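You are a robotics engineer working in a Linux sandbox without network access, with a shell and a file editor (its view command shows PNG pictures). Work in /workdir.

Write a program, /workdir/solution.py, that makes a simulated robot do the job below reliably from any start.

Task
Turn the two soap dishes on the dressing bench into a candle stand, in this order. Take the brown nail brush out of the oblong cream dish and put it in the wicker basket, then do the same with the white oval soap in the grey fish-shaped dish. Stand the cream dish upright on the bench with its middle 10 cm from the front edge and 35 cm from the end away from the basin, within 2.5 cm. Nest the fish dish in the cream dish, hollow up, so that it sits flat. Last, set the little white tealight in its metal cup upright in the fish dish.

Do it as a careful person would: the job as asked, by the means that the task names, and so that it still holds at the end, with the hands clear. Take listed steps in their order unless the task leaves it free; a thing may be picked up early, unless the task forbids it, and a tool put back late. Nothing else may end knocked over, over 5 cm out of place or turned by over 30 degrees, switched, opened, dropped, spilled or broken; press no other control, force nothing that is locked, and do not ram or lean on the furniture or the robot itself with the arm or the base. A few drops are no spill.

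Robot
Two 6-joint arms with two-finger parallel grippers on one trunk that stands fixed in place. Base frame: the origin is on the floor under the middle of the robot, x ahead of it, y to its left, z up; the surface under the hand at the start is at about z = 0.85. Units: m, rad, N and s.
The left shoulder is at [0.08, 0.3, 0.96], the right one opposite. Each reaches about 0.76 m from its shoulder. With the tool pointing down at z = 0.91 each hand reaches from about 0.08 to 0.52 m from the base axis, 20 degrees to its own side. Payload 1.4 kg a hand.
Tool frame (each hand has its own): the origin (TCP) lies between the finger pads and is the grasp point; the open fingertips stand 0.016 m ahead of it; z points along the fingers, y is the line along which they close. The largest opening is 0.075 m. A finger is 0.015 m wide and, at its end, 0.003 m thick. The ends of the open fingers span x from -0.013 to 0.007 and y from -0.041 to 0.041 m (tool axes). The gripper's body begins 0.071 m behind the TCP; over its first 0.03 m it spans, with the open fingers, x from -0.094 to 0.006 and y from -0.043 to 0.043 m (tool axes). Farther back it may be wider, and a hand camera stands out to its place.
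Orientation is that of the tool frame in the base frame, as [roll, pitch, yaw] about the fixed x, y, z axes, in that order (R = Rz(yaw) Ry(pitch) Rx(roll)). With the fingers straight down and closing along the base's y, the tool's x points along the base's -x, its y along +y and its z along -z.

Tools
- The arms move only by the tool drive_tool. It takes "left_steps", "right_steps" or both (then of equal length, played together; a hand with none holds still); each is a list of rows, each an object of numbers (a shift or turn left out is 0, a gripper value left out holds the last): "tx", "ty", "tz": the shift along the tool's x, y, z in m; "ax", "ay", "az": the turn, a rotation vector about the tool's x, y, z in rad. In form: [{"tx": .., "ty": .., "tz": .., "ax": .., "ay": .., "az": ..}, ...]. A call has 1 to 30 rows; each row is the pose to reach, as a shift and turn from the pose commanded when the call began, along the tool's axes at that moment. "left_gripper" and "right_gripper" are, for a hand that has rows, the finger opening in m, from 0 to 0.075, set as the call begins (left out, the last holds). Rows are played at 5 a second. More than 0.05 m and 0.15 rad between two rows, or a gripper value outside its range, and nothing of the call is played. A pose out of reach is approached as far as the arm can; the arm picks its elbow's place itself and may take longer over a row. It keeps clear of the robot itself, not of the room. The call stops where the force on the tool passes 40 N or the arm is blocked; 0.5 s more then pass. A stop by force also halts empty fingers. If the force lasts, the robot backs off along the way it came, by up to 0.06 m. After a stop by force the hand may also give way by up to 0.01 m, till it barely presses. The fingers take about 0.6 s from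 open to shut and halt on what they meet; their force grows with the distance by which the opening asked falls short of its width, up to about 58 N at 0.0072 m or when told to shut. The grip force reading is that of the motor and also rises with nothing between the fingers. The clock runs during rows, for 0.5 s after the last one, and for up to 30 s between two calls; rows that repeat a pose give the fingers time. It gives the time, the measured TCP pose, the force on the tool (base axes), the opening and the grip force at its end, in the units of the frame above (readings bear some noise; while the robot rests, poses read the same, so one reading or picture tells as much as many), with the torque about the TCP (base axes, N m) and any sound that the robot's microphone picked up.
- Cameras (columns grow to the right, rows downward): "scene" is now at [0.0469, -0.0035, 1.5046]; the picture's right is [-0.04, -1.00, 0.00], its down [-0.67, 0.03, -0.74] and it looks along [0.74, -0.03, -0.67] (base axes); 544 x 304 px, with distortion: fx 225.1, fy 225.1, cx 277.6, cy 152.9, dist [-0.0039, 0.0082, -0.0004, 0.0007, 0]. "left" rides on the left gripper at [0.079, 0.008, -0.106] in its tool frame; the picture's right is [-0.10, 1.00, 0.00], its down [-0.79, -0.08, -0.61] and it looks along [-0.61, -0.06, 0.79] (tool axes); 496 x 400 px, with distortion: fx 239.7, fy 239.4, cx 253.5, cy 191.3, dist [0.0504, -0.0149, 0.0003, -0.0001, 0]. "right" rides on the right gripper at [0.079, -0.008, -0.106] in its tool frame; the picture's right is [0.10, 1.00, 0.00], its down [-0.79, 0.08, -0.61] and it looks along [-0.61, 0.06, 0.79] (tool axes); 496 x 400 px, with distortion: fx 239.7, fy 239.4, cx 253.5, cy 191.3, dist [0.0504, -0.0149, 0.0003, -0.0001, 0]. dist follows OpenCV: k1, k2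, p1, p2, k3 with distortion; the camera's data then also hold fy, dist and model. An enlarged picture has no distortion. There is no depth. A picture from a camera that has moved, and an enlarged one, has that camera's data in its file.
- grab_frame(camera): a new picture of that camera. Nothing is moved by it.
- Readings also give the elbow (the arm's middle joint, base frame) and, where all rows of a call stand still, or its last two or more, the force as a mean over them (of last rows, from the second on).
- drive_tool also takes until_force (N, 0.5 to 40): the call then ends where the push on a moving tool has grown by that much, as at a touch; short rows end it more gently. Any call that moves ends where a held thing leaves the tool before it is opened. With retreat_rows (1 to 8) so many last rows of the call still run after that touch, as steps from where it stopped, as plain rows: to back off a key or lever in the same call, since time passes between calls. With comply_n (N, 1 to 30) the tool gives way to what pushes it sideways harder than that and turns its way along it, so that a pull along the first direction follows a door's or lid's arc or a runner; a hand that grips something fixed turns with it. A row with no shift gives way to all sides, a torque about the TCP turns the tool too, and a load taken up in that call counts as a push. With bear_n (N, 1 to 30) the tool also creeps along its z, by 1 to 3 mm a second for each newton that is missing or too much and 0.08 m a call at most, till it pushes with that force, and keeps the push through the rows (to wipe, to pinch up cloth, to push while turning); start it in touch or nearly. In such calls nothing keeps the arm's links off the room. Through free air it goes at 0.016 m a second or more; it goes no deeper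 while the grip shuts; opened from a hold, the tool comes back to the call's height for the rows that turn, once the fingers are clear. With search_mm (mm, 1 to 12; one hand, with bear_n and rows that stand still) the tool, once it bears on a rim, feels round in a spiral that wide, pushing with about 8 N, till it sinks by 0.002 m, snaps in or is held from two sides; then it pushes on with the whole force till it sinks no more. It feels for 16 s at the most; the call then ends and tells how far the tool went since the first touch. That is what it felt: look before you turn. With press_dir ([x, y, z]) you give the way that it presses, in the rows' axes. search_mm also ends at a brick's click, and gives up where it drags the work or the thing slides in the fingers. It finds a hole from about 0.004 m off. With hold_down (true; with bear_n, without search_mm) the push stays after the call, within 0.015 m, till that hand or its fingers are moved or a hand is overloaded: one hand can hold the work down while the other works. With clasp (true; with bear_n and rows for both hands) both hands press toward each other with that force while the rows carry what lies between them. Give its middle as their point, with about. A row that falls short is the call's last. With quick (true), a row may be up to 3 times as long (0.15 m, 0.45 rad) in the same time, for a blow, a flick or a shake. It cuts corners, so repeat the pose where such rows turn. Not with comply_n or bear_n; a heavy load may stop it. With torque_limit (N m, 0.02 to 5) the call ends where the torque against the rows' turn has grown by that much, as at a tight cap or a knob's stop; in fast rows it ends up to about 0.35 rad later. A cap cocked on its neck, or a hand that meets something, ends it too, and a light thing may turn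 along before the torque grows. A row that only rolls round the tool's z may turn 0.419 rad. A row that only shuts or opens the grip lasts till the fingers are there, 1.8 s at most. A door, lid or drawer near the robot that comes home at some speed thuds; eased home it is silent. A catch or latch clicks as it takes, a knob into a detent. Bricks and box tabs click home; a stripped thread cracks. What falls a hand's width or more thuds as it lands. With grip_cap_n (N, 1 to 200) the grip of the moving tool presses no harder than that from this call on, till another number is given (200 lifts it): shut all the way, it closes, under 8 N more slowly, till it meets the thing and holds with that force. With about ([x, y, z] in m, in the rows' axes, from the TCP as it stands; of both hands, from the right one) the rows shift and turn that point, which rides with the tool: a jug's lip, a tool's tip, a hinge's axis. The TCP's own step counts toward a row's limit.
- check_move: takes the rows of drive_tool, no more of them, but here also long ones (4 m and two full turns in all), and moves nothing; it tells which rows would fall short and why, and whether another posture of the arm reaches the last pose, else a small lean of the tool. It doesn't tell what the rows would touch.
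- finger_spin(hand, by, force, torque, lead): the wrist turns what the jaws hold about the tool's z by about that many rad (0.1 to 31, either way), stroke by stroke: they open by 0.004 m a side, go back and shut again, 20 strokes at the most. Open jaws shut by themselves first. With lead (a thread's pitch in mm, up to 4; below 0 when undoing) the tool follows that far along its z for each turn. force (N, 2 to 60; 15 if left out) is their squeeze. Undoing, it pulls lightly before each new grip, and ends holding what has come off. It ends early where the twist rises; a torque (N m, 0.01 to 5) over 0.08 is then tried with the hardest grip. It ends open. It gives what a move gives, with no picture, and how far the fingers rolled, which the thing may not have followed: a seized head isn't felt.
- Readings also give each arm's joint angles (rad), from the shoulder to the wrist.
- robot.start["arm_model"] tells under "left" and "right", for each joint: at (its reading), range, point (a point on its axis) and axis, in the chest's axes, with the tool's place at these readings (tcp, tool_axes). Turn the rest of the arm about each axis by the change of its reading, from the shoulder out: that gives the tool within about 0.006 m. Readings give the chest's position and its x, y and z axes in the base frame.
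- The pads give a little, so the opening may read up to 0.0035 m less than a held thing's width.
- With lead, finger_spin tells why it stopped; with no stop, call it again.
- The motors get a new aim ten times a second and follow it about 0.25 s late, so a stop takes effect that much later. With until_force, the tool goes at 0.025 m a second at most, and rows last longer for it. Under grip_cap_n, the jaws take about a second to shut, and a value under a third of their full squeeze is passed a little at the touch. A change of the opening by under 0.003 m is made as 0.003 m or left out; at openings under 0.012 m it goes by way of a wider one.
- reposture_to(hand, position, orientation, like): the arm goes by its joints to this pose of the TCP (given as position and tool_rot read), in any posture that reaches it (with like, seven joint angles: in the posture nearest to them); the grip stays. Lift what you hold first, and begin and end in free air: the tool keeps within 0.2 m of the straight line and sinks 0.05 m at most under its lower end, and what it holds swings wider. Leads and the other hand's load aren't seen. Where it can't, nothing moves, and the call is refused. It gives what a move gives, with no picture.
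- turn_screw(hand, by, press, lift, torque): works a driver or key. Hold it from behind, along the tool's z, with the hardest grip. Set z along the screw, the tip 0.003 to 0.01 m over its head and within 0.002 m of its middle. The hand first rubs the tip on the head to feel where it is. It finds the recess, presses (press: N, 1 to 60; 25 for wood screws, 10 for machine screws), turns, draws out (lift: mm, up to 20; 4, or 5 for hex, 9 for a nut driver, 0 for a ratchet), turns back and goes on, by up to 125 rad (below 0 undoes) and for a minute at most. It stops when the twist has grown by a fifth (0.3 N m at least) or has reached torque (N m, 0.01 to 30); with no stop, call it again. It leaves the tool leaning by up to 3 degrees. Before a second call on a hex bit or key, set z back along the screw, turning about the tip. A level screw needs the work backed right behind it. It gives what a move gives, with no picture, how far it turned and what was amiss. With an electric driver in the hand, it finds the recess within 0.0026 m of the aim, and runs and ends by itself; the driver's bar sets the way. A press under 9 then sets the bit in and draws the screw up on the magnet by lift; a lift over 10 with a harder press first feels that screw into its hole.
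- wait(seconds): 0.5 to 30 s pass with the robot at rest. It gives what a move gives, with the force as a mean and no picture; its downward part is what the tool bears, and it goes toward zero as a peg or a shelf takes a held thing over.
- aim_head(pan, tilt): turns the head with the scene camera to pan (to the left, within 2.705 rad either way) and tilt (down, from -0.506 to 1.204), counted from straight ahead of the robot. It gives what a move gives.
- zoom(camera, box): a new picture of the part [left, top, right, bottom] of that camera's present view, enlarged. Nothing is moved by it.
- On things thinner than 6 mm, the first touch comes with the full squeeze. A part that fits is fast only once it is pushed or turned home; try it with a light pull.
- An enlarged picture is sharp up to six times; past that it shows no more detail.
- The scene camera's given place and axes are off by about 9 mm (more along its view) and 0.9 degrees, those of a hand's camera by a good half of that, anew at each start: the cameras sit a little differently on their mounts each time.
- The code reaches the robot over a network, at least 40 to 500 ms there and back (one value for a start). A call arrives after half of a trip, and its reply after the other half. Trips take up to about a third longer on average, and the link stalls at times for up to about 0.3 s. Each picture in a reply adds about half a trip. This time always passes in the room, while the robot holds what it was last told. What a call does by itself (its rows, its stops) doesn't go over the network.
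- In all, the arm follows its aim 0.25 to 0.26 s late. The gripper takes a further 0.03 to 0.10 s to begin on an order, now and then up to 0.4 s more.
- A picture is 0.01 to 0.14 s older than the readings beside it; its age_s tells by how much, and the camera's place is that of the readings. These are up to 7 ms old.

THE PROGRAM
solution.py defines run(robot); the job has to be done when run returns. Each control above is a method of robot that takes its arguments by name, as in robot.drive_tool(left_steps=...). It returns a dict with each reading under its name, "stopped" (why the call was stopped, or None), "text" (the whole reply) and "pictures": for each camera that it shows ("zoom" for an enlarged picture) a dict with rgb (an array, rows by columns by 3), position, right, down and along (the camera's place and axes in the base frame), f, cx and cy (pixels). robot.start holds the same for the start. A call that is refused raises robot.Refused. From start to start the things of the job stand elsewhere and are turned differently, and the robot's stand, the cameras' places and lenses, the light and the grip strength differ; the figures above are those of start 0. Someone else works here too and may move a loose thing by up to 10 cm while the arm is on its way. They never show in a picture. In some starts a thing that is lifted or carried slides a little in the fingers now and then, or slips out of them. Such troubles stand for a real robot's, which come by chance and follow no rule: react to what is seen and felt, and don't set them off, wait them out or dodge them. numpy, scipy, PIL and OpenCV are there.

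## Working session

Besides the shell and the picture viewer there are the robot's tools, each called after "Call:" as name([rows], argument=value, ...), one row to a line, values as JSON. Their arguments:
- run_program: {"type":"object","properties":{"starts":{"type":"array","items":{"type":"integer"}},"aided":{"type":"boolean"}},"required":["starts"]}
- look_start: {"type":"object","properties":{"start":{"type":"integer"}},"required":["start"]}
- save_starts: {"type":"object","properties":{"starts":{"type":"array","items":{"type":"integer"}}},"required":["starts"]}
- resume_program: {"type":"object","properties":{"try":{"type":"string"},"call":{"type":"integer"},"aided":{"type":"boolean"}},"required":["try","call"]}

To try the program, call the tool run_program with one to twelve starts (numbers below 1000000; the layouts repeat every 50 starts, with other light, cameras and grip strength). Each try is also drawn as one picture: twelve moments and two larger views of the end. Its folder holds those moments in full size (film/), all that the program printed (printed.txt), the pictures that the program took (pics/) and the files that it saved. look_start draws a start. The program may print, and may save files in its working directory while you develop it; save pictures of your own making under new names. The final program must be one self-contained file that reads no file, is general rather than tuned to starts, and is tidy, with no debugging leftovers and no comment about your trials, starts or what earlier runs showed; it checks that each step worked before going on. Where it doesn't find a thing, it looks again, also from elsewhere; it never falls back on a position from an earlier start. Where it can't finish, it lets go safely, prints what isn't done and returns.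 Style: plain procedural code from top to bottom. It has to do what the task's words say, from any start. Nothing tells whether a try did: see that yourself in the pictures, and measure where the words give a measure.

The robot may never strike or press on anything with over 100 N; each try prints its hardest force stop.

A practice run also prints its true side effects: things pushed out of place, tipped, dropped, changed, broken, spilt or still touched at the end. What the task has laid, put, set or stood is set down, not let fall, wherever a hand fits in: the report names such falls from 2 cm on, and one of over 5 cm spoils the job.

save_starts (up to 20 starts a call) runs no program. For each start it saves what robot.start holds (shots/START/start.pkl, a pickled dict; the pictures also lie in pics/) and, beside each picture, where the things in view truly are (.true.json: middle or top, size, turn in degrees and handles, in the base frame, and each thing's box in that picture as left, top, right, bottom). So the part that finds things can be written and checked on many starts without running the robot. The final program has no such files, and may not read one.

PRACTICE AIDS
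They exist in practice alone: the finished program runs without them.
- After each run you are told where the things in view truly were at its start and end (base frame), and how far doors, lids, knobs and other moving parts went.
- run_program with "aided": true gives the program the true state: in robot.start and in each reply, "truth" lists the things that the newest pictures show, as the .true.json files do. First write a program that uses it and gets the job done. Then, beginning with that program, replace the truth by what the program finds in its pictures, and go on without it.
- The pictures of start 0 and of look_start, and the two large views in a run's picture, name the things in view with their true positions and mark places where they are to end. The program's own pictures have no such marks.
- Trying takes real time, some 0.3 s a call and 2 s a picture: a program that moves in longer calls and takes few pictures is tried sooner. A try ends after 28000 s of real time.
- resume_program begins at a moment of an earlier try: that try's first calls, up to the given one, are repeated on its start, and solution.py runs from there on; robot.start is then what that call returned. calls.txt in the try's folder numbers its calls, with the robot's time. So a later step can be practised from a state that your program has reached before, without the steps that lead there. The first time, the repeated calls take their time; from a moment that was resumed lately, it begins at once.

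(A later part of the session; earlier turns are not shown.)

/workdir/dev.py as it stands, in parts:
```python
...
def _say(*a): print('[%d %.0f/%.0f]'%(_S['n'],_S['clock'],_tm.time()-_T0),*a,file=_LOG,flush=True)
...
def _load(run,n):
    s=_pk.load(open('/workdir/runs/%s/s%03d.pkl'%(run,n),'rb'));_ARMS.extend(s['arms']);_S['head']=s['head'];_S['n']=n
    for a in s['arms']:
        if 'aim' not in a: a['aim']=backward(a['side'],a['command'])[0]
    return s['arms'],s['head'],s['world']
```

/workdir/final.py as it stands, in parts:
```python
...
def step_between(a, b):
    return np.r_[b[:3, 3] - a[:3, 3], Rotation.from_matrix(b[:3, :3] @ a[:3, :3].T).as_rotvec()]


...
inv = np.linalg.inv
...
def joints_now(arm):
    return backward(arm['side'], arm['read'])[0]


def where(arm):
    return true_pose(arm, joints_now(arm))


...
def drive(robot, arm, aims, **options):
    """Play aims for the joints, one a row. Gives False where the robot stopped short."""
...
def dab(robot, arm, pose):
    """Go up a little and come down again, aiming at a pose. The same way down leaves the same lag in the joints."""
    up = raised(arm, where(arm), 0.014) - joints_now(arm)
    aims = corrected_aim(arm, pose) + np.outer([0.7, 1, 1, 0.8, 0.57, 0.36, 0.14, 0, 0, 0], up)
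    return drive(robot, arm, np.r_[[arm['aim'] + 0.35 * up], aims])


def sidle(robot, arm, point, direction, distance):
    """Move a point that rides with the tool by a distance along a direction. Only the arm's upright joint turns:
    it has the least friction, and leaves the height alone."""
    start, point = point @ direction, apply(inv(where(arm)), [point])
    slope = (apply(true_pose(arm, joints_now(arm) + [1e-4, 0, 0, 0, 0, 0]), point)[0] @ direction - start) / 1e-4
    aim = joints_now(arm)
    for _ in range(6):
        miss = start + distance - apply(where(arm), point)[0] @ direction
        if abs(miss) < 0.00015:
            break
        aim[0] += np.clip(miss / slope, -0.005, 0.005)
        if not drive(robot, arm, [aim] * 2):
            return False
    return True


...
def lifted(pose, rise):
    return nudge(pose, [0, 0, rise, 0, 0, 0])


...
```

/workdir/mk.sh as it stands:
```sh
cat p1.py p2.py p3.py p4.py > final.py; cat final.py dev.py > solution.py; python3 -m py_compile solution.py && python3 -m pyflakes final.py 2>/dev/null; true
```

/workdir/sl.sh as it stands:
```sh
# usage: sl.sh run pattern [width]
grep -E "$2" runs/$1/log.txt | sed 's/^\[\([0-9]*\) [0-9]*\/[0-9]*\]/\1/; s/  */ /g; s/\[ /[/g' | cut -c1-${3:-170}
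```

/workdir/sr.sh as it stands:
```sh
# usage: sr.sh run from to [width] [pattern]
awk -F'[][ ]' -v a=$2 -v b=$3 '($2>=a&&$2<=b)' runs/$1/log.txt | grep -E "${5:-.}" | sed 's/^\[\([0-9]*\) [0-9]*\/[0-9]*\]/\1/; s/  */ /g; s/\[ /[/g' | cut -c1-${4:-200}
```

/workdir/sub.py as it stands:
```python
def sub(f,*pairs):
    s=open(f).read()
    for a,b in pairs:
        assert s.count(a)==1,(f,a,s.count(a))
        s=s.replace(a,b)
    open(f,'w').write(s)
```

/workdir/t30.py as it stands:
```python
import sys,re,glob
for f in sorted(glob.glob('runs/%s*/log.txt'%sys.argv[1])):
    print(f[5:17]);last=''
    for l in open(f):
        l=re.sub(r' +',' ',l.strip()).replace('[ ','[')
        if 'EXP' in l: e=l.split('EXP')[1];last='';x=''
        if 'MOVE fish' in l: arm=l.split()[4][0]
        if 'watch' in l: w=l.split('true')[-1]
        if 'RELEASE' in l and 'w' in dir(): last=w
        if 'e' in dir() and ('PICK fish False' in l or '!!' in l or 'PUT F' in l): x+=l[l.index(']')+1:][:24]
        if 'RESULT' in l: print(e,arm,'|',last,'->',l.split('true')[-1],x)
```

Call:
run_program(starts=[323,330,337,358], aided=true)

```text
start 323: the program ran to its end; ended at 903 s after 448 calls; force stops 0; side effects: none; picture: runs/031_start323/film.png
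truly, at the start (base frame, m): worn nail brush middle [0.41, -0.13, 0.876], turned 180.0 degrees; guest basket top [0.6, 0.01, 0.858], turned -90.0 degrees; guest soap middle [0.41, 0.15, 0.871], turned -180.0 degrees; soap dish middle [0.41, -0.13, 0.862], turned 180.0 degrees; fish soap dish middle [0.399, 0.15, 0.865], turned 180.0 degrees; soap dish top [0.41, -0.13, 0.86], turned 180.0 degrees; tealight middle [0.538, -0.18, 0.858], turned -8.0 degrees; spa dish top [0.41, 0.15, 0.854], turned 180.0 degrees; bench top left drawer middle [0.524, 0.121, 0.634], slid to 0.0 (shut 0.0, open 0.43); face cloth middle [0.739, -0.316, 0.853], its own corners [[0.897, -0.161, 0.853], [0.595, -0.158, 0.853], [0.587, -0.462, 0.853], [0.889, -0.464, 0.853]], 100% lying open; guest basket middle [0.6, 0.01, 0.9], turned -90.0 degrees; comb middle [0.69, -0.54, 0.852], turned 174.0 degrees; linen cupboard left door middle [0.334, -0.255, 0.449], turned to 0.0 degrees (shut 0.0, open 100.0); hairbrush middle [0.7, -0.641, 0.87], turned -168.0 degrees; towel warmer door middle [0.427, 0.729, 0.999], turned to 0.0 degrees (shut 0.0, open 110.0)
truly, at the end (base frame, m): worn nail brush middle [0.584, -0.044, 0.871], turned 174.0 degrees; guest basket top [0.6, 0.01, 0.858], turned -90.0 degrees; guest soap middle [0.576, 0.065, 0.875], turned 180.0 degrees; soap dish middle [0.392, 0.002, 0.862], turned 175.0 degrees; dressing bench top top [0.69, -0.41, 0.85], turned -180.0 degrees; fish soap dish middle [0.381, 0.005, 0.88], turned 175.0 degrees; soap dish top [0.392, 0.002, 0.86], turned 175.0 degrees; tealight middle [0.538, -0.18, 0.858], turned -8.0 degrees; spa dish top [0.392, 0.005, 0.869], turned 175.0 degrees; towel warmer door middle [0.427, 0.729, 0.999],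 turned to 0.0 degrees (shut 0.0, open 110.0)
truly, parts that move: bench top left drawer slides from 0 (shut) to 430 (open) mm: 0 at the start, 0 to 0 on the way, 0 at the end; linen cupboard left door turns from 0 (shut) to 100 (open) degrees: 0 at the start, 0 to 0 on the way, 0 at the end; towel warmer door turns from 0 (shut) to 110 (open) degrees: 0 at the start, 0 to 0 on the way, 0 at the end; towel warmer switch turns from -7 (shut) to 7 (open) degrees: -7 at the start, -7 to -7 on the way, -7 at the end
Not done: set the tealight in the fish dish

start 330: the program ran to its end; ended at 903 s after 499 calls; force stops 0; side effects: none; picture: runs/031_start330/film.png
truly, at the start (base frame, m): worn nail brush middle [0.51, -0.03, 0.876], turned 180.0 degrees; guest basket top [0.716, 0.123, 0.858], turned -94.0 degrees; guest soap middle [0.51, 0.25, 0.871], turned -180.0 degrees; soap dish middle [0.51, -0.03, 0.862], turned 180.0 degrees; dressing bench top top [0.79, -0.31, 0.85], turned -180.0 degrees; fish soap dish middle [0.499, 0.25, 0.865], turned 180.0 degrees; soap dish top [0.51, -0.03, 0.86], turned 180.0 degrees; tealight middle [0.484, -0.172, 0.858], turned 168.0 degrees; spa dish top [0.51, 0.25, 0.854], turned 180.0 degrees; bench top left drawer middle [0.624, 0.221, 0.634], slid to 0.0 (shut 0.0, open 0.43); guest basket middle [0.716, 0.123, 0.9], turned -94.0 degrees; comb middle [0.79, -0.44, 0.852], turned 174.0 degrees; hairbrush middle [0.8, -0.541, 0.87], turned -168.0 degrees; face cloth middle [0.839, -0.216, 0.853], its own corners [[0.997, -0.061, 0.853], [0.695, -0.058, 0.853], [0.687, -0.362, 0.853], [0.989, -0.364, 0.853]], 100% lying open
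truly, at the end (base frame, m): worn nail brush middle [0.696, 0.143, 0.871], turned 172.0 degrees; guest basket top [0.716, 0.123, 0.858], turned -94.0 degrees; guest soap middle [0.744, 0.065, 0.875], turned 95.0 degrees; soap dish middle [0.501, 0.11, 0.862], turned -179.0 degrees; dressing bench top top [0.79, -0.31, 0.85], turned -180.0 degrees; fish soap dish middle [0.491, 0.116, 0.879], turned -179.0 degrees; soap dish top [0.501, 0.11, 0.86], turned -179.0 degrees; tealight middle [0.484, -0.172, 0.858], turned 168.0 degrees; spa dish top [0.501, 0.118, 0.869], turned -179.0 degrees; towel warmer switch middle [0.528, 0.68, 0.834], turned to -7.0 degrees (shut -7.0, open 7.0)
truly, parts that move: bench top left drawer slides from 0 (shut) to 430 (open) mm: 0 at the start, 0 to 0 on the way, 0 at the end; towel warmer switch turns from -7 (shut) to 7 (open) degrees: -7 at the start, -7 to -7 on the way, -7 at the end; towel warmer door turns from 0 (shut) to 110 (open) degrees: 0 at the start, 0 to 0 on the way, 0 at the end
Not done: nest the fish dish flat in the cream dish
Not done: set the tealight in the fish dish

start 337: the program ran to its end; ended at 730 s after 353 calls; force stops 0; side effects: none; picture: runs/031_start337/film.png
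truly, at the start (base frame, m): worn nail brush middle [0.46, -0.08, 0.876], turned 180.0 degrees; guest basket top [0.681, 0.065, 0.858], turned 98.0 degrees; guest soap middle [0.46, 0.2, 0.871], turned -180.0 degrees; soap dish middle [0.46, -0.08, 0.862], turned 180.0 degrees; dressing bench top top [0.74, -0.36, 0.85], turned -180.0 degrees; fish soap dish middle [0.449, 0.2, 0.865], turned 180.0 degrees; soap dish top [0.46, -0.08, 0.86], turned 180.0 degrees; tealight middle [0.496, -0.304, 0.858], turned 155.0 degrees; spa dish top [0.46, 0.2, 0.854], turned 180.0 degrees; bench top left drawer middle [0.574, 0.171, 0.634], slid to 0.0 (shut 0.0, open 0.43); guest basket middle [0.681, 0.065, 0.9], turned 98.0 degrees; comb middle [0.74, -0.49, 0.852], turned 174.0 degrees; face cloth middle [0.789, -0.266, 0.853], its own corners [[0.947, -0.111, 0.853], [0.645, -0.108, 0.853], [0.637, -0.412, 0.853], [0.939, -0.414, 0.853]], 100% lying open; hairbrush middle [0.75, -0.591, 0.87], turned -168.0 degrees; linen cupboard left door middle [0.384, -0.205, 0.449], turned to 0.0 degrees (shut 0.0, open 100.0)
truly, at the end (base frame, m): worn nail brush middle [0.657, 0.078, 0.871], turned -176.0 degrees; guest basket top [0.681, 0.065, 0.858], turned 98.0 degrees; guest soap middle [0.694, 0.136, 0.875], turned 100.0 degrees; soap dish middle [0.447, 0.061, 0.862], turned 179.0 degrees; dressing bench top top [0.74, -0.36, 0.85], turned -180.0 degrees; fish soap dish middle [0.437, 0.065, 0.88], turned 179.0 degrees; soap dish top [0.447, 0.061, 0.86], turned 179.0 degrees; tealight middle [0.496, -0.304, 0.858], turned 155.0 degrees; spa dish top [0.447, 0.066, 0.869], turned 179.0 degrees; towel warmer switch middle [0.478, 0.63, 0.834], turned to -7.0 degrees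 (shut -7.0, open 7.0); towel warmer door middle [0.477, 0.779, 0.999], turned to 0.0 degrees (shut 0.0, open 110.0)
truly, parts that move: bench top left drawer slides from 0 (shut) to 430 (open) mm: 0 at the start, 0 to 0 on the way, 0 at the end; linen cupboard left door turns from 0 (shut) to 100 (open) degrees: 0 at the start, 0 to 0 on the way, 0 at the end; towel warmer door turns from 0 (shut) to 110 (open) degrees: 0 at the start, 0 to 0 on the way, 0 at the end; towel warmer switch turns from -7 (shut) to 7 (open) degrees: -7 at the start, -7 to -7 on the way, -7 at the end
Not done: nest the fish dish flat in the cream dish
Not done: set the tealight in the fish dish

start 358: the program ran to its end; ended at 664 s after 378 calls; force stops 0; side effects: none; picture: runs/031_start358/film.png
truly, at the start (base frame, m): worn nail brush middle [0.51, -0.08, 0.876], turned 180.0 degrees; guest basket top [0.7, 0.06, 0.858], turned -90.0 degrees; guest soap middle [0.51, 0.2, 0.871], turned -180.0 degrees; soap dish middle [0.51, -0.08, 0.862], turned 180.0 degrees; dressing bench top top [0.79, -0.36, 0.85], turned -180.0 degrees; fish soap dish middle [0.499, 0.2, 0.865], turned 180.0 degrees; soap dish top [0.51, -0.08, 0.86], turned 180.0 degrees; tealight middle [0.528, -0.283, 0.858], turned 124.0 degrees; spa dish top [0.51, 0.2, 0.854], turned 180.0 degrees; bench top left drawer middle [0.624, 0.171, 0.634], slid to 0.0 (shut 0.0, open 0.43); guest basket middle [0.7, 0.06, 0.9], turned -90.0 degrees; comb middle [0.79, -0.49, 0.852], turned 174.0 degrees; face cloth middle [0.839, -0.266, 0.853], its own corners [[0.997, -0.111, 0.853], [0.695, -0.108, 0.853], [0.687, -0.412, 0.853], [0.989, -0.414, 0.853]], 100% lying open; linen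 cupboard left door middle [0.434, -0.205, 0.449], turned to 0.0 degrees (shut 0.0, open 100.0)
truly, at the end (base frame, m): worn nail brush middle [0.676, 0.106, 0.871], turned 175.0 degrees; guest basket top [0.7, 0.06, 0.858], turned -90.0 degrees; guest soap middle [0.729, 0.023, 0.875], turned 114.0 degrees; soap dish middle [0.503, 0.062, 0.862], turned 179.0 degrees; dressing bench top top [0.79, -0.36, 0.85], turned -180.0 degrees; fish soap dish middle [0.488, 0.061, 0.878], turned 179.0 degrees; soap dish top [0.503, 0.062, 0.86], turned 179.0 degrees; tealight middle [0.528, -0.283, 0.858], turned 124.0 degrees; spa dish top [0.498, 0.06, 0.867], turned 179.0 degrees
truly, parts that move: bench top left drawer slides from 0 (shut) to 430 (open) mm: 0 at the start, 0 to 0 on the way, 0 at the end; linen cupboard left door turns from 0 (shut) to 100 (open) degrees: 0 at the start, 0 to 0 on the way, 0 at the end; towel warmer switch turns from -7 (shut) to 7 (open) degrees: -7 at the start, -7 to -7 on the way, -7 at the end; towel warmer door turns from 0 (shut) to 110 (open) degrees: 0 at the start, 0 to 0 on the way, 0 at the end
Not done: nest the fish dish flat in the cream dish
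Not done: set the tealight in the fish dish
```

```bash
cd /workdir; python3 t30.py 031
```

```text
031_start323
 0 l |  [1. 6. 15.] t4 y1.0 ->  [6. 2. 13.] t6 y2.0  !! drive_tool stopped i PUT FAILED 0.0
 1 r |  [2. -1. 17.] t1 y0.0 ->  [-4. -2. 13.] t4 y1.0 
 2 r |  [0. -2. 17.] t1 y1.0 ->  [5. -3. 13.] t6 y2.0 
 3 l |  [0. 3. 16.] t1 y0.0 ->  [0. 3. 15.] t1 y0.0 
031_start330
 0 l |  [-1. -2. 20.] t1 y0.0 ->  [-5. -2. 13.] t5 y0.0 
 1 r |  [0. 1. 18.] t2 y2.0 ->  [5. 0. 13.] t5 y2.0 
 2 l |  [0. 2. 18.] t2 y-1.0 ->  [-3. 3. 14.] t9 y-1.0 
 3 l |  [-1. 7. 19.] t2 y1.0 ->  [0. 8. 15.] t13 y0.0 
031_start337
 0 l |  [0. 1. 16.] t0 y0.0 ->  [-4. 1. 13.] t5 y0.0 
 1 r |  [-1. -2. 16.] t0 y0.0 ->  [0. -2. 15.] t0 y0.0 
 2 r |  [-1. 1. 16.] t0 y-1.0 ->  [-5. 0. 13.] t5 y-1.0 
 3 l |  [1. 5. 17.] t2 y0.0 ->  [0. 5. 15.] t6 y0.0 
031_start358
 0 l |  [-1. 2. 15.] t1 y0.0 ->  [-4. 3. 13.] t8 y0.0 
 1 r |  [-4. 3. 13.] t8 y0.0 ->  [-5. 0. 13.] t5 y1.0  PICK fish False 0.0065
 2 l |  [-1. 2. 18.] t2 y0.0 ->  [-4. 2. 13.] t6 y0.0 
 3 r |  [0. -2. 17.] t1 y-1.0 ->  [-5. -2. 13.] t5 y0.0 
```

```bash
cd /workdir; sh sl.sh 031_start337 'EXP|watch|dab|sidle|RELEASE|RESULT|!!|MOVE fish' 190 | sed -n '1,90p'
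```

```text
31 RELEASE 0.0495
63 RELEASE 0.059
90 RELEASE 0.0175
98 EXP 0
98 MOVE fish left cream [0.0, 0.0] 0.34
123 watch s 0.75 0.75 True was [1.7 2.1 20.2] [0.6 -0.2 0.9] now [0.3 -0.2 19.3] [0.8 -0.1 1.1] true [2. -1. 18.] t1 y0.0
124 watch r 0.72 0.69 True was [0.3 -0.2 19.3] [0.8 -0.1 1.1] now [1.6 0. 17.6] [1.2 -0.4 1.5] true [2. -1. 18.] t1 y0.0
125 dab [1.4 -0.7 -0.5 0.6 -0.3 1.4]
126 dab [0.5 0.2 -1.5 0.7 -0.2 1.2]
127 sidle -0.6
128 watch s 0.74 0.85 True was [-0. 1.6 15.4] [1.3 -0.2 1.3] now [-0.6 0.5 15.4] [1.3 0. -0.5] true [-1. 0. 16.] t0 y0.0
129 watch r 0.72 0.70 True was [-0.6 0.5 15.4] [1.3 0. -0.5] now [-0.5 0.4 15.8] [1.1 -0.5 -0.4] true [-1. 0. 16.] t0 y0.0
135 sidle 0.5
136 watch s 0.75 0.84 True was [-0.1 1.4 15.4] [1.3 -0.4 -0.2] now [-0.4 0.7 15.6] [1.4 0.1 -0.4] true [0. 1. 16.] t0 y0.0
137 watch r 0.71 0.70 True was [-0.4 0.7 15.6] [1.4 0.1 -0.4] now [-0.2 0.6 15.6] [1. -0.4 -0.2] true [0. 1. 16.] t0 y0.0
138 RELEASE 0.0175
151 watch s 0.79 0.85 True was [-1.1 -0.3 14. ] [0. 0. -0.8] now [-4.8 0.4 12.6] [0.3 4.8 -0.4] true [-4. 1. 13.] t5 y0.0
151 RESULT true [-4. 1. 13.] t5 y0.0
151 EXP 1
151 MOVE fish right cream [0.0, 0.0] 0.64
173 watch s 0.81 0.81 True was [-2.5 -1.2 18.5] [-0.4 -0.3 -1.7] now [-2.9 0.2 18.3] [-0.3 0.6 -0.9] true [-1. 0. 16.] t0 y-1.0
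174 watch l 0.64 0.58 True was [-2.9 0.2 18.3] [-0.3 0.6 -0.9] now [-0.9 -0.5 16. ] [-1.6 -0. -1. ] true [-1. 0. 16.] t0 y-1.0
175 dab [0.6 0.8 1.7 -1. -0.5 -1. ]
181 sidle -0.6
182 watch s 0.75 0.82 True was [-0.3 -4.9 16.8] [-2. -0.3 -1.2] now [-0.9 -2.7 16.7] [-1.5 -0. -1. ] true [-1. -2. 18.] t1 y-1.0
183 watch l 0.67 0.58 True was [-0.9 -2.7 16.7] [-1.5 -0. -1. ] now [-1. -2.9 17.8] [-2. -0.3 -1.2] true [-1. -3. 17.] t1 y-1.0
184 dab [1.1 -2.6 -0.2 -1.9 -0.2 -1.3]
185 dab [1.9 -1. -0.1 -1.4 -0.2 -0.7]
188 sidle -2.0
189 watch s 0.77 0.80 True was [-0.2 -2. 16.4] [-1.8 -0.1 -0.4] now [-0.1 -3. 16.7] [-1.6 0.4 0.6] true [1. -3. 16.] t0 y-1.0
190 watch l 0.65 0.60 True was [-0.1 -3. 16.7] [-1.6 0.4 0.6] now [0.9 -2.9 16.6] [-1.7 -0.5 0.4] true [1. -3. 16.] t0 y-1.0
196 sidle -1.0
197 watch s 0.74 0.78 True was [-0.6 -2.7 16.1] [-1.9 -0.5 0.8] now [-0.9 -3.2 16.2] [-1.3 0.2 -0. ] true [0. -3. 16.] t0 y0.0
198 watch l 0.63 0.55 True was [-0.9 -3.2 16.2] [-1.3 0.2 -0. ] now [0.4 -3.6 16. ] [-1.9 -0.4 -0.3] true [0. -3. 15.] t0 y0.0
199 dab [-1. -3.9 -1.8 -2.1 0.1 -0.3]
200 dab [0. -2. -1.7 -1.7 0. -0.3]
200 sidle -0.1
201 watch s 0.77 0.81 True was [0. -2.1 16.3] [-1.7 -0. -0.3] now [-0.9 -1.8 16. ] [-1. 0.3 0.2] true [-1. -2. 16.] t0 y0.0
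202 watch l 0.64 0.59 True was [-0.9 -1.8 16. ] [-1. 0.3 0.2] now [-0.1 -2.2 16.1] [-1.8 -0.1 -0. ] true [-1. -2. 16.] t0 y0.0
203 RELEASE 0.0175
216 watch s 0.80 0.86 True was [0. -0.9 14. ] [0. 0. 1.5] now [-0.5 -1.1 14.7] [0.5 0.7 -0.5] true [0. -2. 15.] t0 y0.0
216 RESULT true [0. -2. 15.] t0 y0.0
216 EXP 2
216 MOVE fish right cream [0.0, 0.0] 0.87
240 watch s 0.78 0.82 True was [-1. -2. 17.1] [-0.4 -0.4 -0.8] now [-1.5 -1.3 16.9] [-0.2 0.2 -0.9] true [0. -1. 15.] t0 y-1.0
241 watch l 0.68 0.61 True was [-1.5 -1.3 16.9] [-0.2 0.2 -0.9] now [0.4 -2.1 14.7] [-1.5 -0.6 -0.7] true [0. -1. 15.] t0 y-1.0
242 dab [1.5 -0.1 -0.8 -1. -0.7 -0.7]
243 sidle -1.6
244 watch s 0.71 0.80 True was [-0.1 -2.6 14.7] [-1.8 -0.5 -0.7] now [-0.3 -2. 14.8] [-1.3 -0. -1. ] true [0. -2. 15.] t1 y-1.0
245 watch l 0.67 0.62 True was [-0.3 -2. 14.8] [-1.3 -0. -1. ] now [0.6 -2.3 15.1] [-1.9 -0.5 -1.3] true [0. -2. 15.] t1 y-1.0
246 dab [0.1 -1.9 -2.5 -1.8 -0.4 -1.1]
247 dab [0.5 -0.9 -1.5 -1.2 -0.4 -0.7]
250 sidle -0.6
251 watch s 0.75 0.80 True was [-0.1 -0.2 15.9] [-1.2 -0.5 -0.7] now [-0.5 0.5 16. ] [-0.7 -0.1 -0.8] true [-1. 1. 16.] t0 y-1.0
252 watch l 0.67 0.59 True was [-0.5 0.5 16. ] [-0.7 -0.1 -0.8] now [-0.3 0.3 16.2] [-1.1 -0.3 -1.2] true [-1. 1. 16.] t0 y-1.0
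253 sidle 0.4
254 watch s 0.72 0.80 True was [0. -0.2 16.1] [-1.1 -0.3 -1.2] now [-0.7 0.5 15.8] [-0.6 -0.2 -0.5] true [-1. 1. 16.] t0 y-1.0
255 watch l 0.66 0.61 True was [-0.7 0.5 15.8] [-0.6 -0.2 -0.5] now [-0.1 0.3 16.1] [-1.2 -0.4 -0.9] true [-1. 1. 16.] t0 y-1.0
256 RELEASE 0.0175
269 watch s 0.81 0.85 True was [-1. -0.1 14. ] [0. 0. -2.] now [-4.8 0.7 12.6] [0.5 4.7 -1.5] true [-5. 0. 13.] t5 y-1.0
269 RESULT true [-5. 0. 13.] t5 y-1.0
269 EXP 3
269 MOVE fish left cream [0.0, 0.0] 0.88
292 watch s 0.74 0.78 True was [1.6 0.9 21.2] [0.3 -1.1 1. ] now [0.9 -0.6 20.6] [0.3 -0.6 1.4] true [2. -1. 20.] t1 y1.0
293 watch r 0.71 0.67 True was [0.9 -0.6 20.6] [0.3 -0.6 1.4] now [1.6 -0.3 19.7] [0.7 -0.4 1.9] true [2. -1. 20.] t1 y1.0
294 dab [2. -1.2 3.9 0.4 -0.5 1.8]
295 dab [0.7 -0.4 1.8 0.4 -0.1 1.1]
298 sidle -0.7
299 watch s 0.78 0.80 True was [0. 2.9 17.6] [1.2 0.1 1.1] now [-0.9 1.1 17.3] [1.2 0.2 -0.3] true [-1. 1. 18.] t0 y0.0
300 watch r 0.68 0.68 True was [-0.9 1.1 17.3] [1.2 0.2 -0.3] now [-1.2 1.1 17.8] [1.1 -0.3 -0.3] true [-1. 1. 18.] t0 y0.0
301 dab [0.5 1. 1.6 1. -0.5 -0.3]
304 sidle -0.5
305 watch s 0.75 0.86 True was [0.1 2.3 17.8] [1.7 -0.4 -0.2] now [0.2 2.8 18.2] [1.7 0.1 -0.4] true [1. 3. 18.] t1 y0.0
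306 watch r 0.70 0.71 True was [0.2 2.8 18.2] [1.7 0.1 -0.4] now [0.6 2.9 17.8] [1.6 -0.4 -0.3] true [1. 3. 18.] t1 y0.0
307 sidle -0.6
308 watch s 0.81 0.89 True was [0.1 5.1 16.2] [2.3 -0.2 -0.1] now [-0.1 5.2 16.4] [2.3 0.2 -0.2] true [0. 5. 17.] t1 y0.0
309 watch r 0.71 0.72 True was [-0.1 5.2 16.4] [2.3 0.2 -0.2] now [0.3 5.3 16.3] [2.3 -0.3 -0.1] true [0. 5. 17.] t1 y0.0
310 dab [0.8 3.3 0.2 2.1 -0.2 -0.1]
311 dab [0.1 1.1 -1.1 1.4 0. -0.3]
311 sidle -0.1
312 watch s 0.75 0.87 True was [0.1 1.2 16.8] [1.4 0.1 -0.3] now [0. 1.3 16.9] [1.3 0.4 -0.1] true [0. 1. 17.] t1 y0.0
313 watch r 0.69 0.71 True was [0. 1.3 16.9] [1.3 0.4 -0.1] now [0.4 1.5 16.7] [1.4 0.1 -0.1] true [0. 1. 17.] t1 y0.0
315 sidle -0.4
316 watch s 0.76 0.87 True was [0.2 3.3 14.8] [1.8 0.2 0.1] now [-0.2 3. 14.9] [2. 0.8 -0.2] true [0. 3. 15.] t1 y0.0
317 watch r 0.71 0.70 True was [-0.2 3. 14.9] [2. 0.8 -0.2] now [-0. 3. 14.9] [1.8 0.2 -0.2] true [0. 3. 15.] t1 y0.0
318 dab [-0.1 2.2 -0.5 1.8 0.3 -0.2]
324 sidle 0.2
325 watch s 0.80 0.83 True was [0.3 6.5 15.8] [2.5 0.6 0.3] now [-0.5 5.1 15.6] [2.5 1. 0.1] true [-1. 5. 16.] t2 y0.0
326 watch r 0.70 0.71 True was [-0.5 5.1 15.6] [2.5 1. 0.1] now [-0.7 5.1 15.7] [2.4 0.6 0.4] true [-1. 5. 16.] t2 y0.0
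327 dab [1.1 2.3 0.4 2.1 0.1 0.1]
```

```bash
cd /workdir; cat > t33.py <<'EOF'
import sys,re,glob
for f in sorted(sum((glob.glob('runs/%s*/log.txt'%a) for a in sys.argv[1:]),[])):
    print(f[5:17]);W=[];rel=False;n=0;x=''
    for l in open(f):
        l=re.sub(r' +',' ',l.strip()).replace('[ ','[').replace(' ]',']')
        if 'MOVE' in l: k=l.split()[3];arm=l.split()[4][0];W=[];rel=False;n=0;x=''
        if 'dab' in l: n+=1
        if 'PICK fish False' in l or '!!' in l or 'PUT F' in l: x+=l[l.index(']')+1:][:18]
        if 'watch' in l and k=='fish':
            if not rel: W.append(l)
            else:
                print(l.split()[0][1:],arm,'it%d dab%d'%(len(W)//2,n),W[-1].split('now')[1].replace(' true','') if W else '','->',l.split('now')[1].replace(' true',''),x);k=''
        if 'RELEASE' in l or 'PICK fish False' in l: rel=True
EOF
python3 t33.py 031
```

```text
031_start323
173 l it6 dab15  [0.4 5.2 14.6] [2.9 -0.7 0.7] [1. 6. 15.] t4 y1.0 ->  [3.7 1.5 13.5] [1. -3.1 1.] [6. 2. 13.] t6 y2.0  !! drive_tool sto PUT FAILED 0.0
268 r it8 dab17  [1.8 -2.2 16.8] [-1.5 0.6 -0.2] [2. -1. 17.] t1 y0.0 ->  [-5.3 -1.8 12.2] [-0.4 5.3 0.2] [-4. -2. 13.] t4 y1.0 
353 r it8 dab11  [0.2 -3.6 16.3] [-2.4 0.7 0.] [0. -2. 17.] t1 y1.0 ->  [3.6 -2.1 13.3] [-2.1 -3. 1.1] [5. -3. 13.] t6 y2.0 
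448 l it8 dab14  [1. 3.3 15.1] [1.5 0.4 0.2] [0. 3. 16.] t1 y0.0 ->  [-1.4 2.6 14.3] [0.3 2. -0.5] [0. 3. 15.] t1 y0.0 
031_start330
176 l it2 dab4  [-0.2 -0.7 19.7] [-0. -0.7 0.2] [-1. -2. 20.] t1 y0.0 ->  [-5.2 -1. 12.4] [0.4 4.6 -0.6] [-5. -2. 13.] t5 y0.0 
284 r it7 dab23  [6.2 -0. 28.6] [-0.1 0.7 -0.] [0. 1. 18.] t2 y2.0 ->  [3.3 0.8 13.4] [0.9 -3.4 0.9] [5. 0. 13.] t5 y2.0 
396 l it8 dab20  [0.9 3. 16.9] [0.7 1.8 1.5] [0. 2. 18.] t2 y-1.0 ->  [-1.9 3.3 11.1] [5.9 3. 1.] [-3. 3. 14.] t9 y-1.0 
499 l it8 dab16  [0.4 7.2 18.6] [1.5 1.3 1.2] [-1. 7. 19.] t2 y1.0 ->  [0.4 4.1 12.] [6.1 0.7 -1.3] [0. 8. 15.] t13 y0.0 
031_start337
151 l it3 dab2  [-0.2 0.6 15.6] [1. -0.4 -0.2] [0. 1. 16.] t0 y0.0 ->  [-4.8 0.4 12.6] [0.3 4.8 -0.4] [-4. 1. 13.] t5 y0.0 
216 r it5 dab5  [-0.1 -2.2 16.1] [-1.8 -0.1 -0.] [-1. -2. 16.] t0 y0.0 ->  [-0.5 -1.1 14.7] [0.5 0.7 -0.5] [0. -2. 15.] t0 y0.0 
269 r it4 dab3  [-0.1 0.3 16.1] [-1.2 -0.4 -0.9] [-1. 1. 16.] t0 y-1.0 ->  [-4.8 0.7 12.6] [0.5 4.7 -1.5] [-5. 0. 13.] t5 y-1.0 
353 l it8 dab8  [1.1 5.7 16.1] [2.7 0.3 0.1] [1. 5. 17.] t2 y0.0 ->  [0.1 3.7 13.4] [4. 0.8 -0.5] [0. 5. 15.] t6 y0.0 
031_start358
184 l it7 dab7  [-0. 2.9 15.4] [1.9 -0.1 -0.4] [-1. 2. 15.] t1 y0.0 ->  [-3.1 2.8 10.9] [4.8 4. 0.4] [-4. 3. 13.] t8 y0.0 
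204 r it0 dab0  ->  [-5.1 0. 12.5] [0.8 4.6 0.9] [-5. 0. 13.] t5 y1.0  PICK fish False 0
275 l it6 dab5  [-0.3 2.5 16.8] [1.9 0.5 0.1] [-1. 2. 18.] t2 y0.0 ->  [-4. 2.2 12.1] [2.9 4.2 -0.6] [-4. 2. 13.] t6 y0.0 
378 r it8 dab12  [1.8 -3.1 18.] [-2. 0.7 -1.1] [0. -2. 17.] t1 y-1.0 ->  [-5.5 -1. 12.] [-0. 5.3 -0.4] [-5. -2. 13.] t5 y0.0 
```

```bash
cd /workdir; sh sr.sh 031_start323 118 173 150 'watch r|dab|sidle|RELEASE|!!|down|PUT' | sed 's/was \[[^]]*\] \[[^]]*\] now//'; echo;  sh sr.sh 031_start323 280 353 150 'watch l|dab|sidle|RELEASE|!!|down|PUT' | sed 's/was \[[^]]*\] \[[^]]*\] now//'
```

```text
118 dab [-0.1 -1.6 -2.8 0.6 -0.4 0.4]
119 dab [1.1 1.5 -1.4 0.5 0. 0.8]
123 sidle -1.1
125 watch r 0.67 0.66 True  [0.3 2.8 14.5] [0.7 0.3 0.8] true [0. 3. 15.] t1 y1.0
126 dab [-0.3 2.1 -2.6 0.9 0.4 0.7]
127 dab [-0. 2.1 -3. 0.8 0.1 0.5]
128 dab [0.7 1.5 -1.3 0.8 0. 0.4]
129 sidle -0.7
131 watch r 0.67 0.66 True  [1. 3.7 15. ] [1.3 0.1 0.3] true [0. 3. 16.] t1 y0.0
132 dab [-1.2 2.4 -2.8 1.4 0.3 -0.1]
133 dab [-0.8 1.9 -2.2 1.3 0.2 -0.1]
134 dab [0.8 1.5 -0.9 1.1 -0. 0.1]
140 sidle -0.8
142 watch r 0.66 0.63 True  [0.8 2.9 14. ] [1.7 -0.3 -0.2] true [0. 3. 15.] t1 y-1.0
143 dab [-1.6 2.7 -2.9 1.7 0.3 -0.1]
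144 dab [-0.4 2.5 -1.5 1.5 0.3 -0.1]
145 dab [-0.6 1.1 -0.7 1.3 0.1 -0.2]
148 sidle 0.6
150 watch r 0.69 0.60 True  [-0.9 2.3 14.6] [1.5 0.5 0.5] true [-1. 2. 16.] t1 y0.0
151 dab [-1.4 4. -2.4 1.8 0.5 0.1]
152 dab [-0.1 2.8 0.2 1.6 0.4 0.1]
153 dab [0.3 0.8 1.5 1. 0.2 -0.1]
155 sidle -0.3
157 watch r 0.51 0.60 True  [0.4 5.2 14.6] [2.9 -0.7 0.7] true [1. 6. 15.] t4 y1.0
158 !! drive_tool stopped in row 4 (left hand): the held thing left the tool; the commanded pose is now the measured one []
158 dab [-0.6 4. 5.2 2.6 -0.3 0.5]
161 PUT FAILED 0.0
162 RELEASE 0.0139

292 down right True (393.0 -53.5 903.2 y171 l158.2) miss [-0. 0.2 -1.7 0.1 -0.3 -0.2] lag [2.7 5.9 -0.8] F [-0.5, -0.7, 0.4]
295 watch l 0.73 0.67 True  [0.1 -0.4 15.9] [-2.5 -0.2 -1.1] true [0. 1. 16.] t1 y-1.0
296 dab [1.5 -0.5 -0.8 -2.3 0. -1. ]
297 dab [-0.1 -0.9 -1.8 -2.1 0.5 -1. ]
298 dab [1.5 -0.9 -1.2 -1.5 0.3 -0.6]
299 dab [0.1 0. -1. -1.1 0.5 -0.1]
299 sidle -0.1
301 watch l 0.68 0.67 True  [-1. 1.4 17. ] [-1.2 0.6 -0.3] true [-1. 2. 17.] t1 y0.0
303 sidle 1.1
305 watch l 0.71 0.69 True  [-0.5 -3.8 15.6] [-1.9 0.8 -0.7] true [-1. -3. 16.] t1 y0.0
306 dab [-0.9 -3.2 0.4 -1.9 1. -0.6]
307 dab [-0.1 -2.1 -0. -1.8 0.7 -0.5]
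308 dab [0. -1.1 -1.2 -1.2 0.6 -0.2]
308 sidle -0.1
310 watch l 0.69 0.66 True  [0.7 -0.6 16.3] [-1.2 0.4 0.4] true [0. 0. 16.] t1 y1.0
313 sidle -0.8
315 watch l 0.68 0.66 True  [0.5 -0.8 16.2] [-1.1 0.3 0.7] true [0. 0. 16.] t1 y1.0
316 sidle -0.5
318 watch l 0.71 0.72 True  [-0.5 -3.4 14.8] [-1.8 0.6 0.1] true [-1. -2. 15.] t0 y1.0
319 dab [-2.3 -3.9 -1.7 -2. 1.2 0.2]
320 dab [-0.3 -1.4 -1.4 -1.6 0.7 0.3]
326 sidle 0.2
328 watch l 0.74 0.69 True  [-0.6 -4.1 15.3] [-2.3 0.9 -0.4] true [0. -3. 15.] t1 y0.0
329 dab [-1.4 -4. -0.9 -2.4 1.3 -0.3]
330 dab [0.8 -2.1 -0.9 -2. 0.7 -0.3]
335 sidle -1.0
337 watch l 0.74 0.66 True  [0.2 -3.6 16.3] [-2.4 0.7 0. ] true [0. -2. 17.] t1 y1.0
339 sidle -0.5
340 RELEASE 0.0175
```

```bash
cd /workdir; cat t16.py; python3 t16.py 031_start337 171 201; cat e4.py
```

```text
import sys,pickle,numpy as np
from final import *
np.set_printoptions(linewidth=250,suppress=True,precision=1)
D=pickle.load(open('runs/%s/drives.pkl'%sys.argv[1],'rb'))
for d in D:
    if int(sys.argv[2])<=d['n']<=int(sys.argv[3]):
        s=1 if d['name']=='left' else -1
        p=lambda q:forward(s,q)[:3,3]*1000
        print(d['n'],d['name'][0],len(d['cmd']),d['ok'],'cmd',p(d['cmd'][-1]),'got',p(d['q']),'q',np.degrees(d['q']),'lagq',np.degrees(d['cmd'][-1]-d['q']),'F',d['F'])
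171 r 5 True cmd [448.3  24.1 918. ] got [445.   18.7 901.8] q [33.6 41.4 68.1 49.8 81.5 39.8] lagq [-0.1 -1.7  0.  -1.1 -1.1  0.4] F [5.5, 3.7, -1.0]
175 r 11 True cmd [449.9  23.7 918.9] got [446.   19.7 904.9] q [33.5 40.9 68.4 49.2 81.2 39.8] lagq [-0.3 -1.2 -0.4 -0.8 -1.3  0. ] F [-1.9, -0.8, -2.2]
176 r 2 True cmd [445.5  20.4 904.9] got [444.1  16.9 903.5] q [33.6 40.9 68.4 50.  81.8 39.7] lagq [ 0.  -0.  -0.  -0.8 -0.6  0.1] F [0.1, 0.3, -0.7]
177 r 2 True cmd [446.7  18.9 904.9] got [444.6  16.3 903.3] q [33.5 40.9 68.5 49.9 81.8 39.8] lagq [-0.1 -0.  -0.1 -0.7 -0.6  0.1] F [-2.6, -2.0, -0.9]
178 r 2 True cmd [447.4  18.1 904.9] got [444.8  16.1 903.2] q [33.5 40.9 68.4 49.9 81.8 39.7] lagq [-0.2 -0.  -0.1 -0.7 -0.6  0.1] F [-2.2, -0.5, -0.6]
179 r 2 True cmd [447.9  17.4 904.9] got [445.   15.7 903.1] q [33.5 41.  68.4 50.  81.9 39.7] lagq [-0.3 -0.  -0.  -0.8 -0.7  0.1] F [-0.5, -0.8, -0.4]
180 r 2 True cmd [448.2  17.1 904.9] got [445.   15.6 903. ] q [33.4 40.9 68.5 49.9 81.9 39.7] lagq [-0.3 -0.  -0.1 -0.7 -0.7  0.2] F [-1.3, -0.5, -1.4]
181 r 2 True cmd [448.5  16.7 904.9] got [445.2  14.8 902.7] q [33.4 40.9 68.6 49.8 81.9 39.6] lagq [-0.3  0.  -0.2 -0.7 -0.7  0.2] F [-0.9, -0.5, -1.0]
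184 r 11 True cmd [450.3  18.3 903.8] got [447.3  15.  902.5] q [33.2 41.3 68.1 49.9 81.8 39.5] lagq [-0.3  0.   0.2 -1.3 -1.2  0. ] F [0.1, 1.1, 0.4]
185 r 11 True cmd [450.2  19.7 902.8] got [448.5  16.2 902.2] q [33.1 41.5 67.8 49.6 81.2 39.1] lagq [-0.2 -0.1  0.4 -1.3 -1.3  0.2] F [-0.2, 0.7, 0.5]
186 r 2 True cmd [446.9  18.1 902.2] got [446.2  16.3 901.2] q [33.3 41.6 67.9 50.  81.4 38.8] lagq [ 0.  -0.  -0.1 -0.3 -0.2  0.2] F [-2.3, -2.9, -2.0]
187 r 2 True cmd [447.5  17.4 902.2] got [446.4  16.  901.2] q [33.3 41.5 67.9 49.9 81.4 38.9] lagq [-0.  -0.  -0.1 -0.3 -0.2  0.2] F [-1.1, -0.8, -0.2]
188 r 2 True cmd [447.8  17.  902.2] got [446.7  15.5 901.2] q [33.2 41.5 67.9 49.9 81.3 38.8] lagq [-0.   0.  -0.1 -0.3 -0.2  0.3] F [-0.9, -1.9, -0.8]
191 r 2 True cmd [445.8  16.6 901.2] got [446.1  16.5 901.1] q [33.3 41.6 67.9 49.9 81.4 38.9] lagq [ 0.  -0.   0.   0.  -0.  -0.1] F [0.0, -0.5, 0.3]
192 r 2 True cmd [445.5  17.  901.2] got [446.   16.5 901.1] q [33.3 41.5 67.9 49.9 81.4 38.9] lagq [ 0.1 -0.  -0.   0.  -0.  -0.1] F [2.0, 0.4, 0.0]
193 r 2 True cmd [445.2  17.3 901.2] got [445.9  16.7 901. ] q [33.4 41.6 67.8 50.  81.5 38.9] lagq [ 0.1 -0.1  0.1 -0.1 -0.1 -0.1] F [-0.6, -0.8, 1.0]
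194 r 2 True cmd [445.1  17.5 901.2] got [445.9  16.7 901. ] q [33.4 41.6 67.8 50.  81.5 38.9] lagq [ 0.1 -0.1  0.1 -0.1 -0.1 -0.1] F [0.1, -0.6, -0.7]
195 r 2 True cmd [444.9  17.7 901.2] got [445.2  16.1 900.8] q [33.4 41.5 67.9 50.1 81.5 38.6] lagq [ 0.1 -0.  -0.  -0.2 -0.1  0.2] F [-2.3, -1.8, -0.5]
196 r 2 True cmd [445.6  16.9 901.2] got [445.5  15.8 900.8] q [33.3 41.6 67.9 50.1 81.4 38.5] lagq [ 0.1 -0.   0.  -0.2 -0.1  0.3] F [-1.4, -1.4, -1.8]
199 r 11 True cmd [445.5  19.2 902. ] got [444.4  15.5 901.2] q [33.4 41.7 67.5 50.8 81.3 38.6] lagq [ 0.1 -0.1  0.3 -1.1 -0.6  0.3] F [0.8, -0.2, 0.7]
200 r 11 True cmd [446.5  21.8 902.4] got [445.3  17.1 901. ] q [33.4 41.8 67.4 50.4 81.1 38.7] lagq [ 0.  -0.1  0.3 -1.2 -1.   0.3] F [1.0, 0.6, -0.5]
def _run0(robot):
    arms = [new_arm(name, robot.start) for name in ('left', 'right')]
    arm=arms[0]
    q=np.radians([5,25,70,55,75.8,15])
    follow(robot,arm,np.linspace(joints_now(arm),q,15))
    for j in (1,2,3,4,0):
        aim=joints_now(arm);q0=aim.copy();drive(robot,arm,[aim]*2);out=[]
        for s in [1]*9+[-1]*16:
            aim=aim.copy();aim[j]+=s*np.radians(0.2 if j else 0.07);drive(robot,arm,[aim]*2)
            out.append(np.degrees(joints_now(arm)-q0))
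        out=np.array(out)
        _say('J%d'%(j+1),' '.join('%.2f'%v for v in out[:,j]),'| others',' '.join('%.2f'%v for v in np.abs(np.delete(out,j,1)).max(0)))
```

```bash
cd /workdir; ls runs/031_start337/s1*.pkl | tr '\n' ' '; python3 - <<'EOF'
from sub import sub
sub('p2.py',("""    aim = joints_now(arm)
    for _ in range(6):""","""    aim = arm['aim'].copy()
    for _ in range(6):"""))
EOF
sh mk.sh; cat > e5.py <<'EOF'
def _run0(robot):
    arms,head,world=_load('031_start337',172);arm=arms[1]
    in_hand=arm['held'][1];aim=lifted(where(arm)@in_hand,0.003)
    def show(t): _say(t,step_between(aim,where(arm)@in_hand)*np.repeat([1000,57.3],3),'lag',np.degrees(arm['aim']-joints_now(arm)))
    show('start')
    for rep in range(3):
        for _ in range(2): dab(robot,arm,aim@inv(in_hand));show('D')
        for d in (0.001,-0.0005,-0.001,0.0003):
            sidle(robot,arm,(where(arm)@in_hand)[:3,3],aim[:3,0],d);show('S')
        for _ in range(2): drive(robot,arm,[arm['aim']]*10);show('W')
EOF
cat final.py dev.py e5.py > solution.py
```

```text
runs/031_start337/s101.pkl runs/031_start337/s105.pkl runs/031_start337/s113.pkl runs/031_start337/s116.pkl runs/031_start337/s119.pkl runs/031_start337/s122.pkl runs/031_start337/s151.pkl runs/031_start337/s153.pkl runs/031_start337/s157.pkl runs/031_start337/s162.pkl runs/031_start337/s165.pkl runs/031_start337/s169.pkl runs/031_start337/s172.pkl 
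```

Call:
resume_program(try="031_start337", call=172, aided=true)

```text
start 337: the program ran to its end; ended at 456 s after 42 calls; force stops 0; side effects: spa dish is still touched; picture: runs/032_start337/film.png
truly, at the start (base frame, m): worn nail brush middle [0.46, -0.08, 0.876], turned 180.0 degrees; guest basket top [0.681, 0.065, 0.858], turned 98.0 degrees; guest soap middle [0.46, 0.2, 0.871], turned -180.0 degrees; soap dish middle [0.46, -0.08, 0.862], turned 180.0 degrees; dressing bench top top [0.74, -0.36, 0.85], turned -180.0 degrees; fish soap dish middle [0.449, 0.2, 0.865], turned 180.0 degrees; soap dish top [0.46, -0.08, 0.86], turned 180.0 degrees; tealight middle [0.496, -0.304, 0.858], turned 155.0 degrees; spa dish top [0.46, 0.2, 0.854], turned 180.0 degrees; bench top left drawer middle [0.574, 0.171, 0.634], slid to 0.0 (shut 0.0, open 0.43); guest basket middle [0.681, 0.065, 0.9], turned 98.0 degrees; comb middle [0.74, -0.49, 0.852], turned 174.0 degrees; face cloth middle [0.789, -0.266, 0.853], its own corners [[0.947, -0.111, 0.853], [0.645, -0.108, 0.853], [0.637, -0.412, 0.853], [0.939, -0.414, 0.853]], 100% lying open; hairbrush middle [0.75, -0.591, 0.87], turned -168.0 degrees; linen cupboard left door middle [0.384, -0.205, 0.449], turned to 0.0 degrees (shut 0.0, open 100.0)
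truly, at the end (base frame, m): worn nail brush middle [0.657, 0.078, 0.871], turned -176.0 degrees; guest basket top [0.681, 0.065, 0.858], turned 98.0 degrees; guest soap middle [0.694, 0.136, 0.875], turned 100.0 degrees; soap dish middle [0.45, 0.062, 0.862], turned 179.0 degrees; dressing bench top top [0.74, -0.36, 0.85], turned -180.0 degrees; fish soap dish middle [0.438, 0.063, 0.885], turned 178.0 degrees; soap dish top [0.45, 0.062, 0.86], turned 179.0 degrees; spa dish top [0.449, 0.063, 0.874], turned 178.0 degrees; guest basket middle [0.681, 0.065, 0.9], turned 98.0 degrees; bench top left drawer middle [0.574, 0.171, 0.634], slid to 0.0 (shut 0.0, open 0.43); face cloth middle [0.789, -0.266, 0.853], its own corners [[0.947, -0.111, 0.853], [0.645, -0.108, 0.853], [0.637, -0.412, 0.853], [0.939, -0.414, 0.853]], 100% lying open
truly, parts that move: bench top left drawer slides from 0 (shut) to 430 (open) mm: 0 at the start, 0 to 0 on the way, 0 at the end; linen cupboard left door turns from 0 (shut) to 100 (open) degrees: 0 at the start, 0 to 0 on the way, 0 at the end; towel warmer door turns from 0 (shut) to 110 (open) degrees: 0 at the start, 0 to 0 on the way, 0 at the end
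```

```bash
cd /workdir; sh sl.sh 032_start337 ' [DSW] |start|sidle' 130 | paste - - | cut -c1-200 | head -0;  sh sl.sh 032_start337 '\] [DSW] |start' 130
```

```text
172 start [0. 0. -3. 0. 0. 0.] lag [-0.1 -1.6 -0.1 -1. -1. 0.4]
173 D [0.6 0.2 3. 0.2 -0.4 0.1] lag [-0.1 -1.5 0.3 -1.4 -1. 0.5]
174 D [0.3 0.3 1.8 0.3 -0.3 -0. ] lag [-0. -1.1 -0.1 -1. -0.9 0.4]
176 S [1.2 -0.5 1.8 0.3 -0.3 -0.1] lag [-0.1 -1.2 0. -1.1 -0.9 0.5]
179 S [0.6 0.3 1.7 0.3 -0.4 0. ] lag [-0. -1.2 -0. -1. -1. 0.5]
182 S [-0.3 1.4 1.4 0.4 -0.3 -0. ] lag [0.1 -1.2 -0.1 -0.9 -0.9 0.3]
184 S [-0.1 1. 1.4 0.4 -0.3 -0. ] lag [0.1 -1.2 -0.1 -0.9 -0.9 0.3]
185 W [-0.1 1. 1.5 0.4 -0.3 -0. ] lag [0.1 -1.2 -0.1 -0.9 -0.9 0.3]
186 W [-0.2 1.1 1.5 0.4 -0.3 -0. ] lag [0. -1.2 -0.1 -0.9 -0.9 0.3]
187 D [0.6 1. 3.1 0.5 -0.4 -0. ] lag [0. -0.9 -0. -0.9 -0.8 0.3]
188 D [-0.4 0.5 2.2 0.3 -0.3 -0. ] lag [-0. -0.6 -0.1 -0.9 -0.8 0.3]
191 S [0.4 -0.7 1.9 0.3 -0.2 -0.1] lag [-0.1 -0.7 -0. -1. -0.7 0.4]
193 S [0. -0.3 1.5 0.3 -0.2 -0.1] lag [0. -0.7 -0.2 -0.9 -0.7 0.3]
194 S [-0.8 0.5 1.6 0.3 -0.2 -0. ] lag [0. -0.7 -0.2 -0.9 -0.7 0.2]
197 S [-0.6 0.3 1.4 0.3 -0.2 -0. ] lag [-0.1 -0.7 -0.2 -0.9 -0.7 0.3]
198 W [-0.7 0.1 1.3 0.2 -0.2 -0. ] lag [-0.1 -0.7 -0.1 -1. -0.8 0.2]
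199 W [-0.7 0.1 1.2 0.2 -0.2 -0. ] lag [-0.1 -0.7 -0.2 -1. -0.8 0.2]
200 D [0.5 -0.1 1.7 0.4 -0.4 -0.1] lag [-0. -0.4 -0.4 -0.7 -0.7 0.3]
201 D [0. 0.4 1.5 0.3 -0.3 -0.1] lag [-0.1 -0.3 -0.3 -0.8 -0.8 0.2]
206 S [1. -0.6 1.2 0.3 -0.3 -0.3] lag [-0.2 -0.4 -0.3 -0.8 -0.7 0.2]
209 S [0.6 -0.2 1.1 0.3 -0.3 -0.3] lag [-0.1 -0.3 -0.4 -0.8 -0.8 0.1]
211 S [-0.2 0.9 1.1 0.3 -0.3 -0. ] lag [0. -0.4 -0.3 -0.8 -0.7 0.2]
212 S [0.2 0.5 1.1 0.3 -0.3 -0.1] lag [0. -0.4 -0.3 -0.8 -0.8 0.2]
213 W [0.2 0.5 1. 0.3 -0.3 -0.1] lag [0. -0.4 -0.3 -0.8 -0.8 0.2]
214 W [0.2 0.5 0.9 0.3 -0.3 -0.1] lag [0. -0.4 -0.4 -0.7 -0.8 0.2]
```

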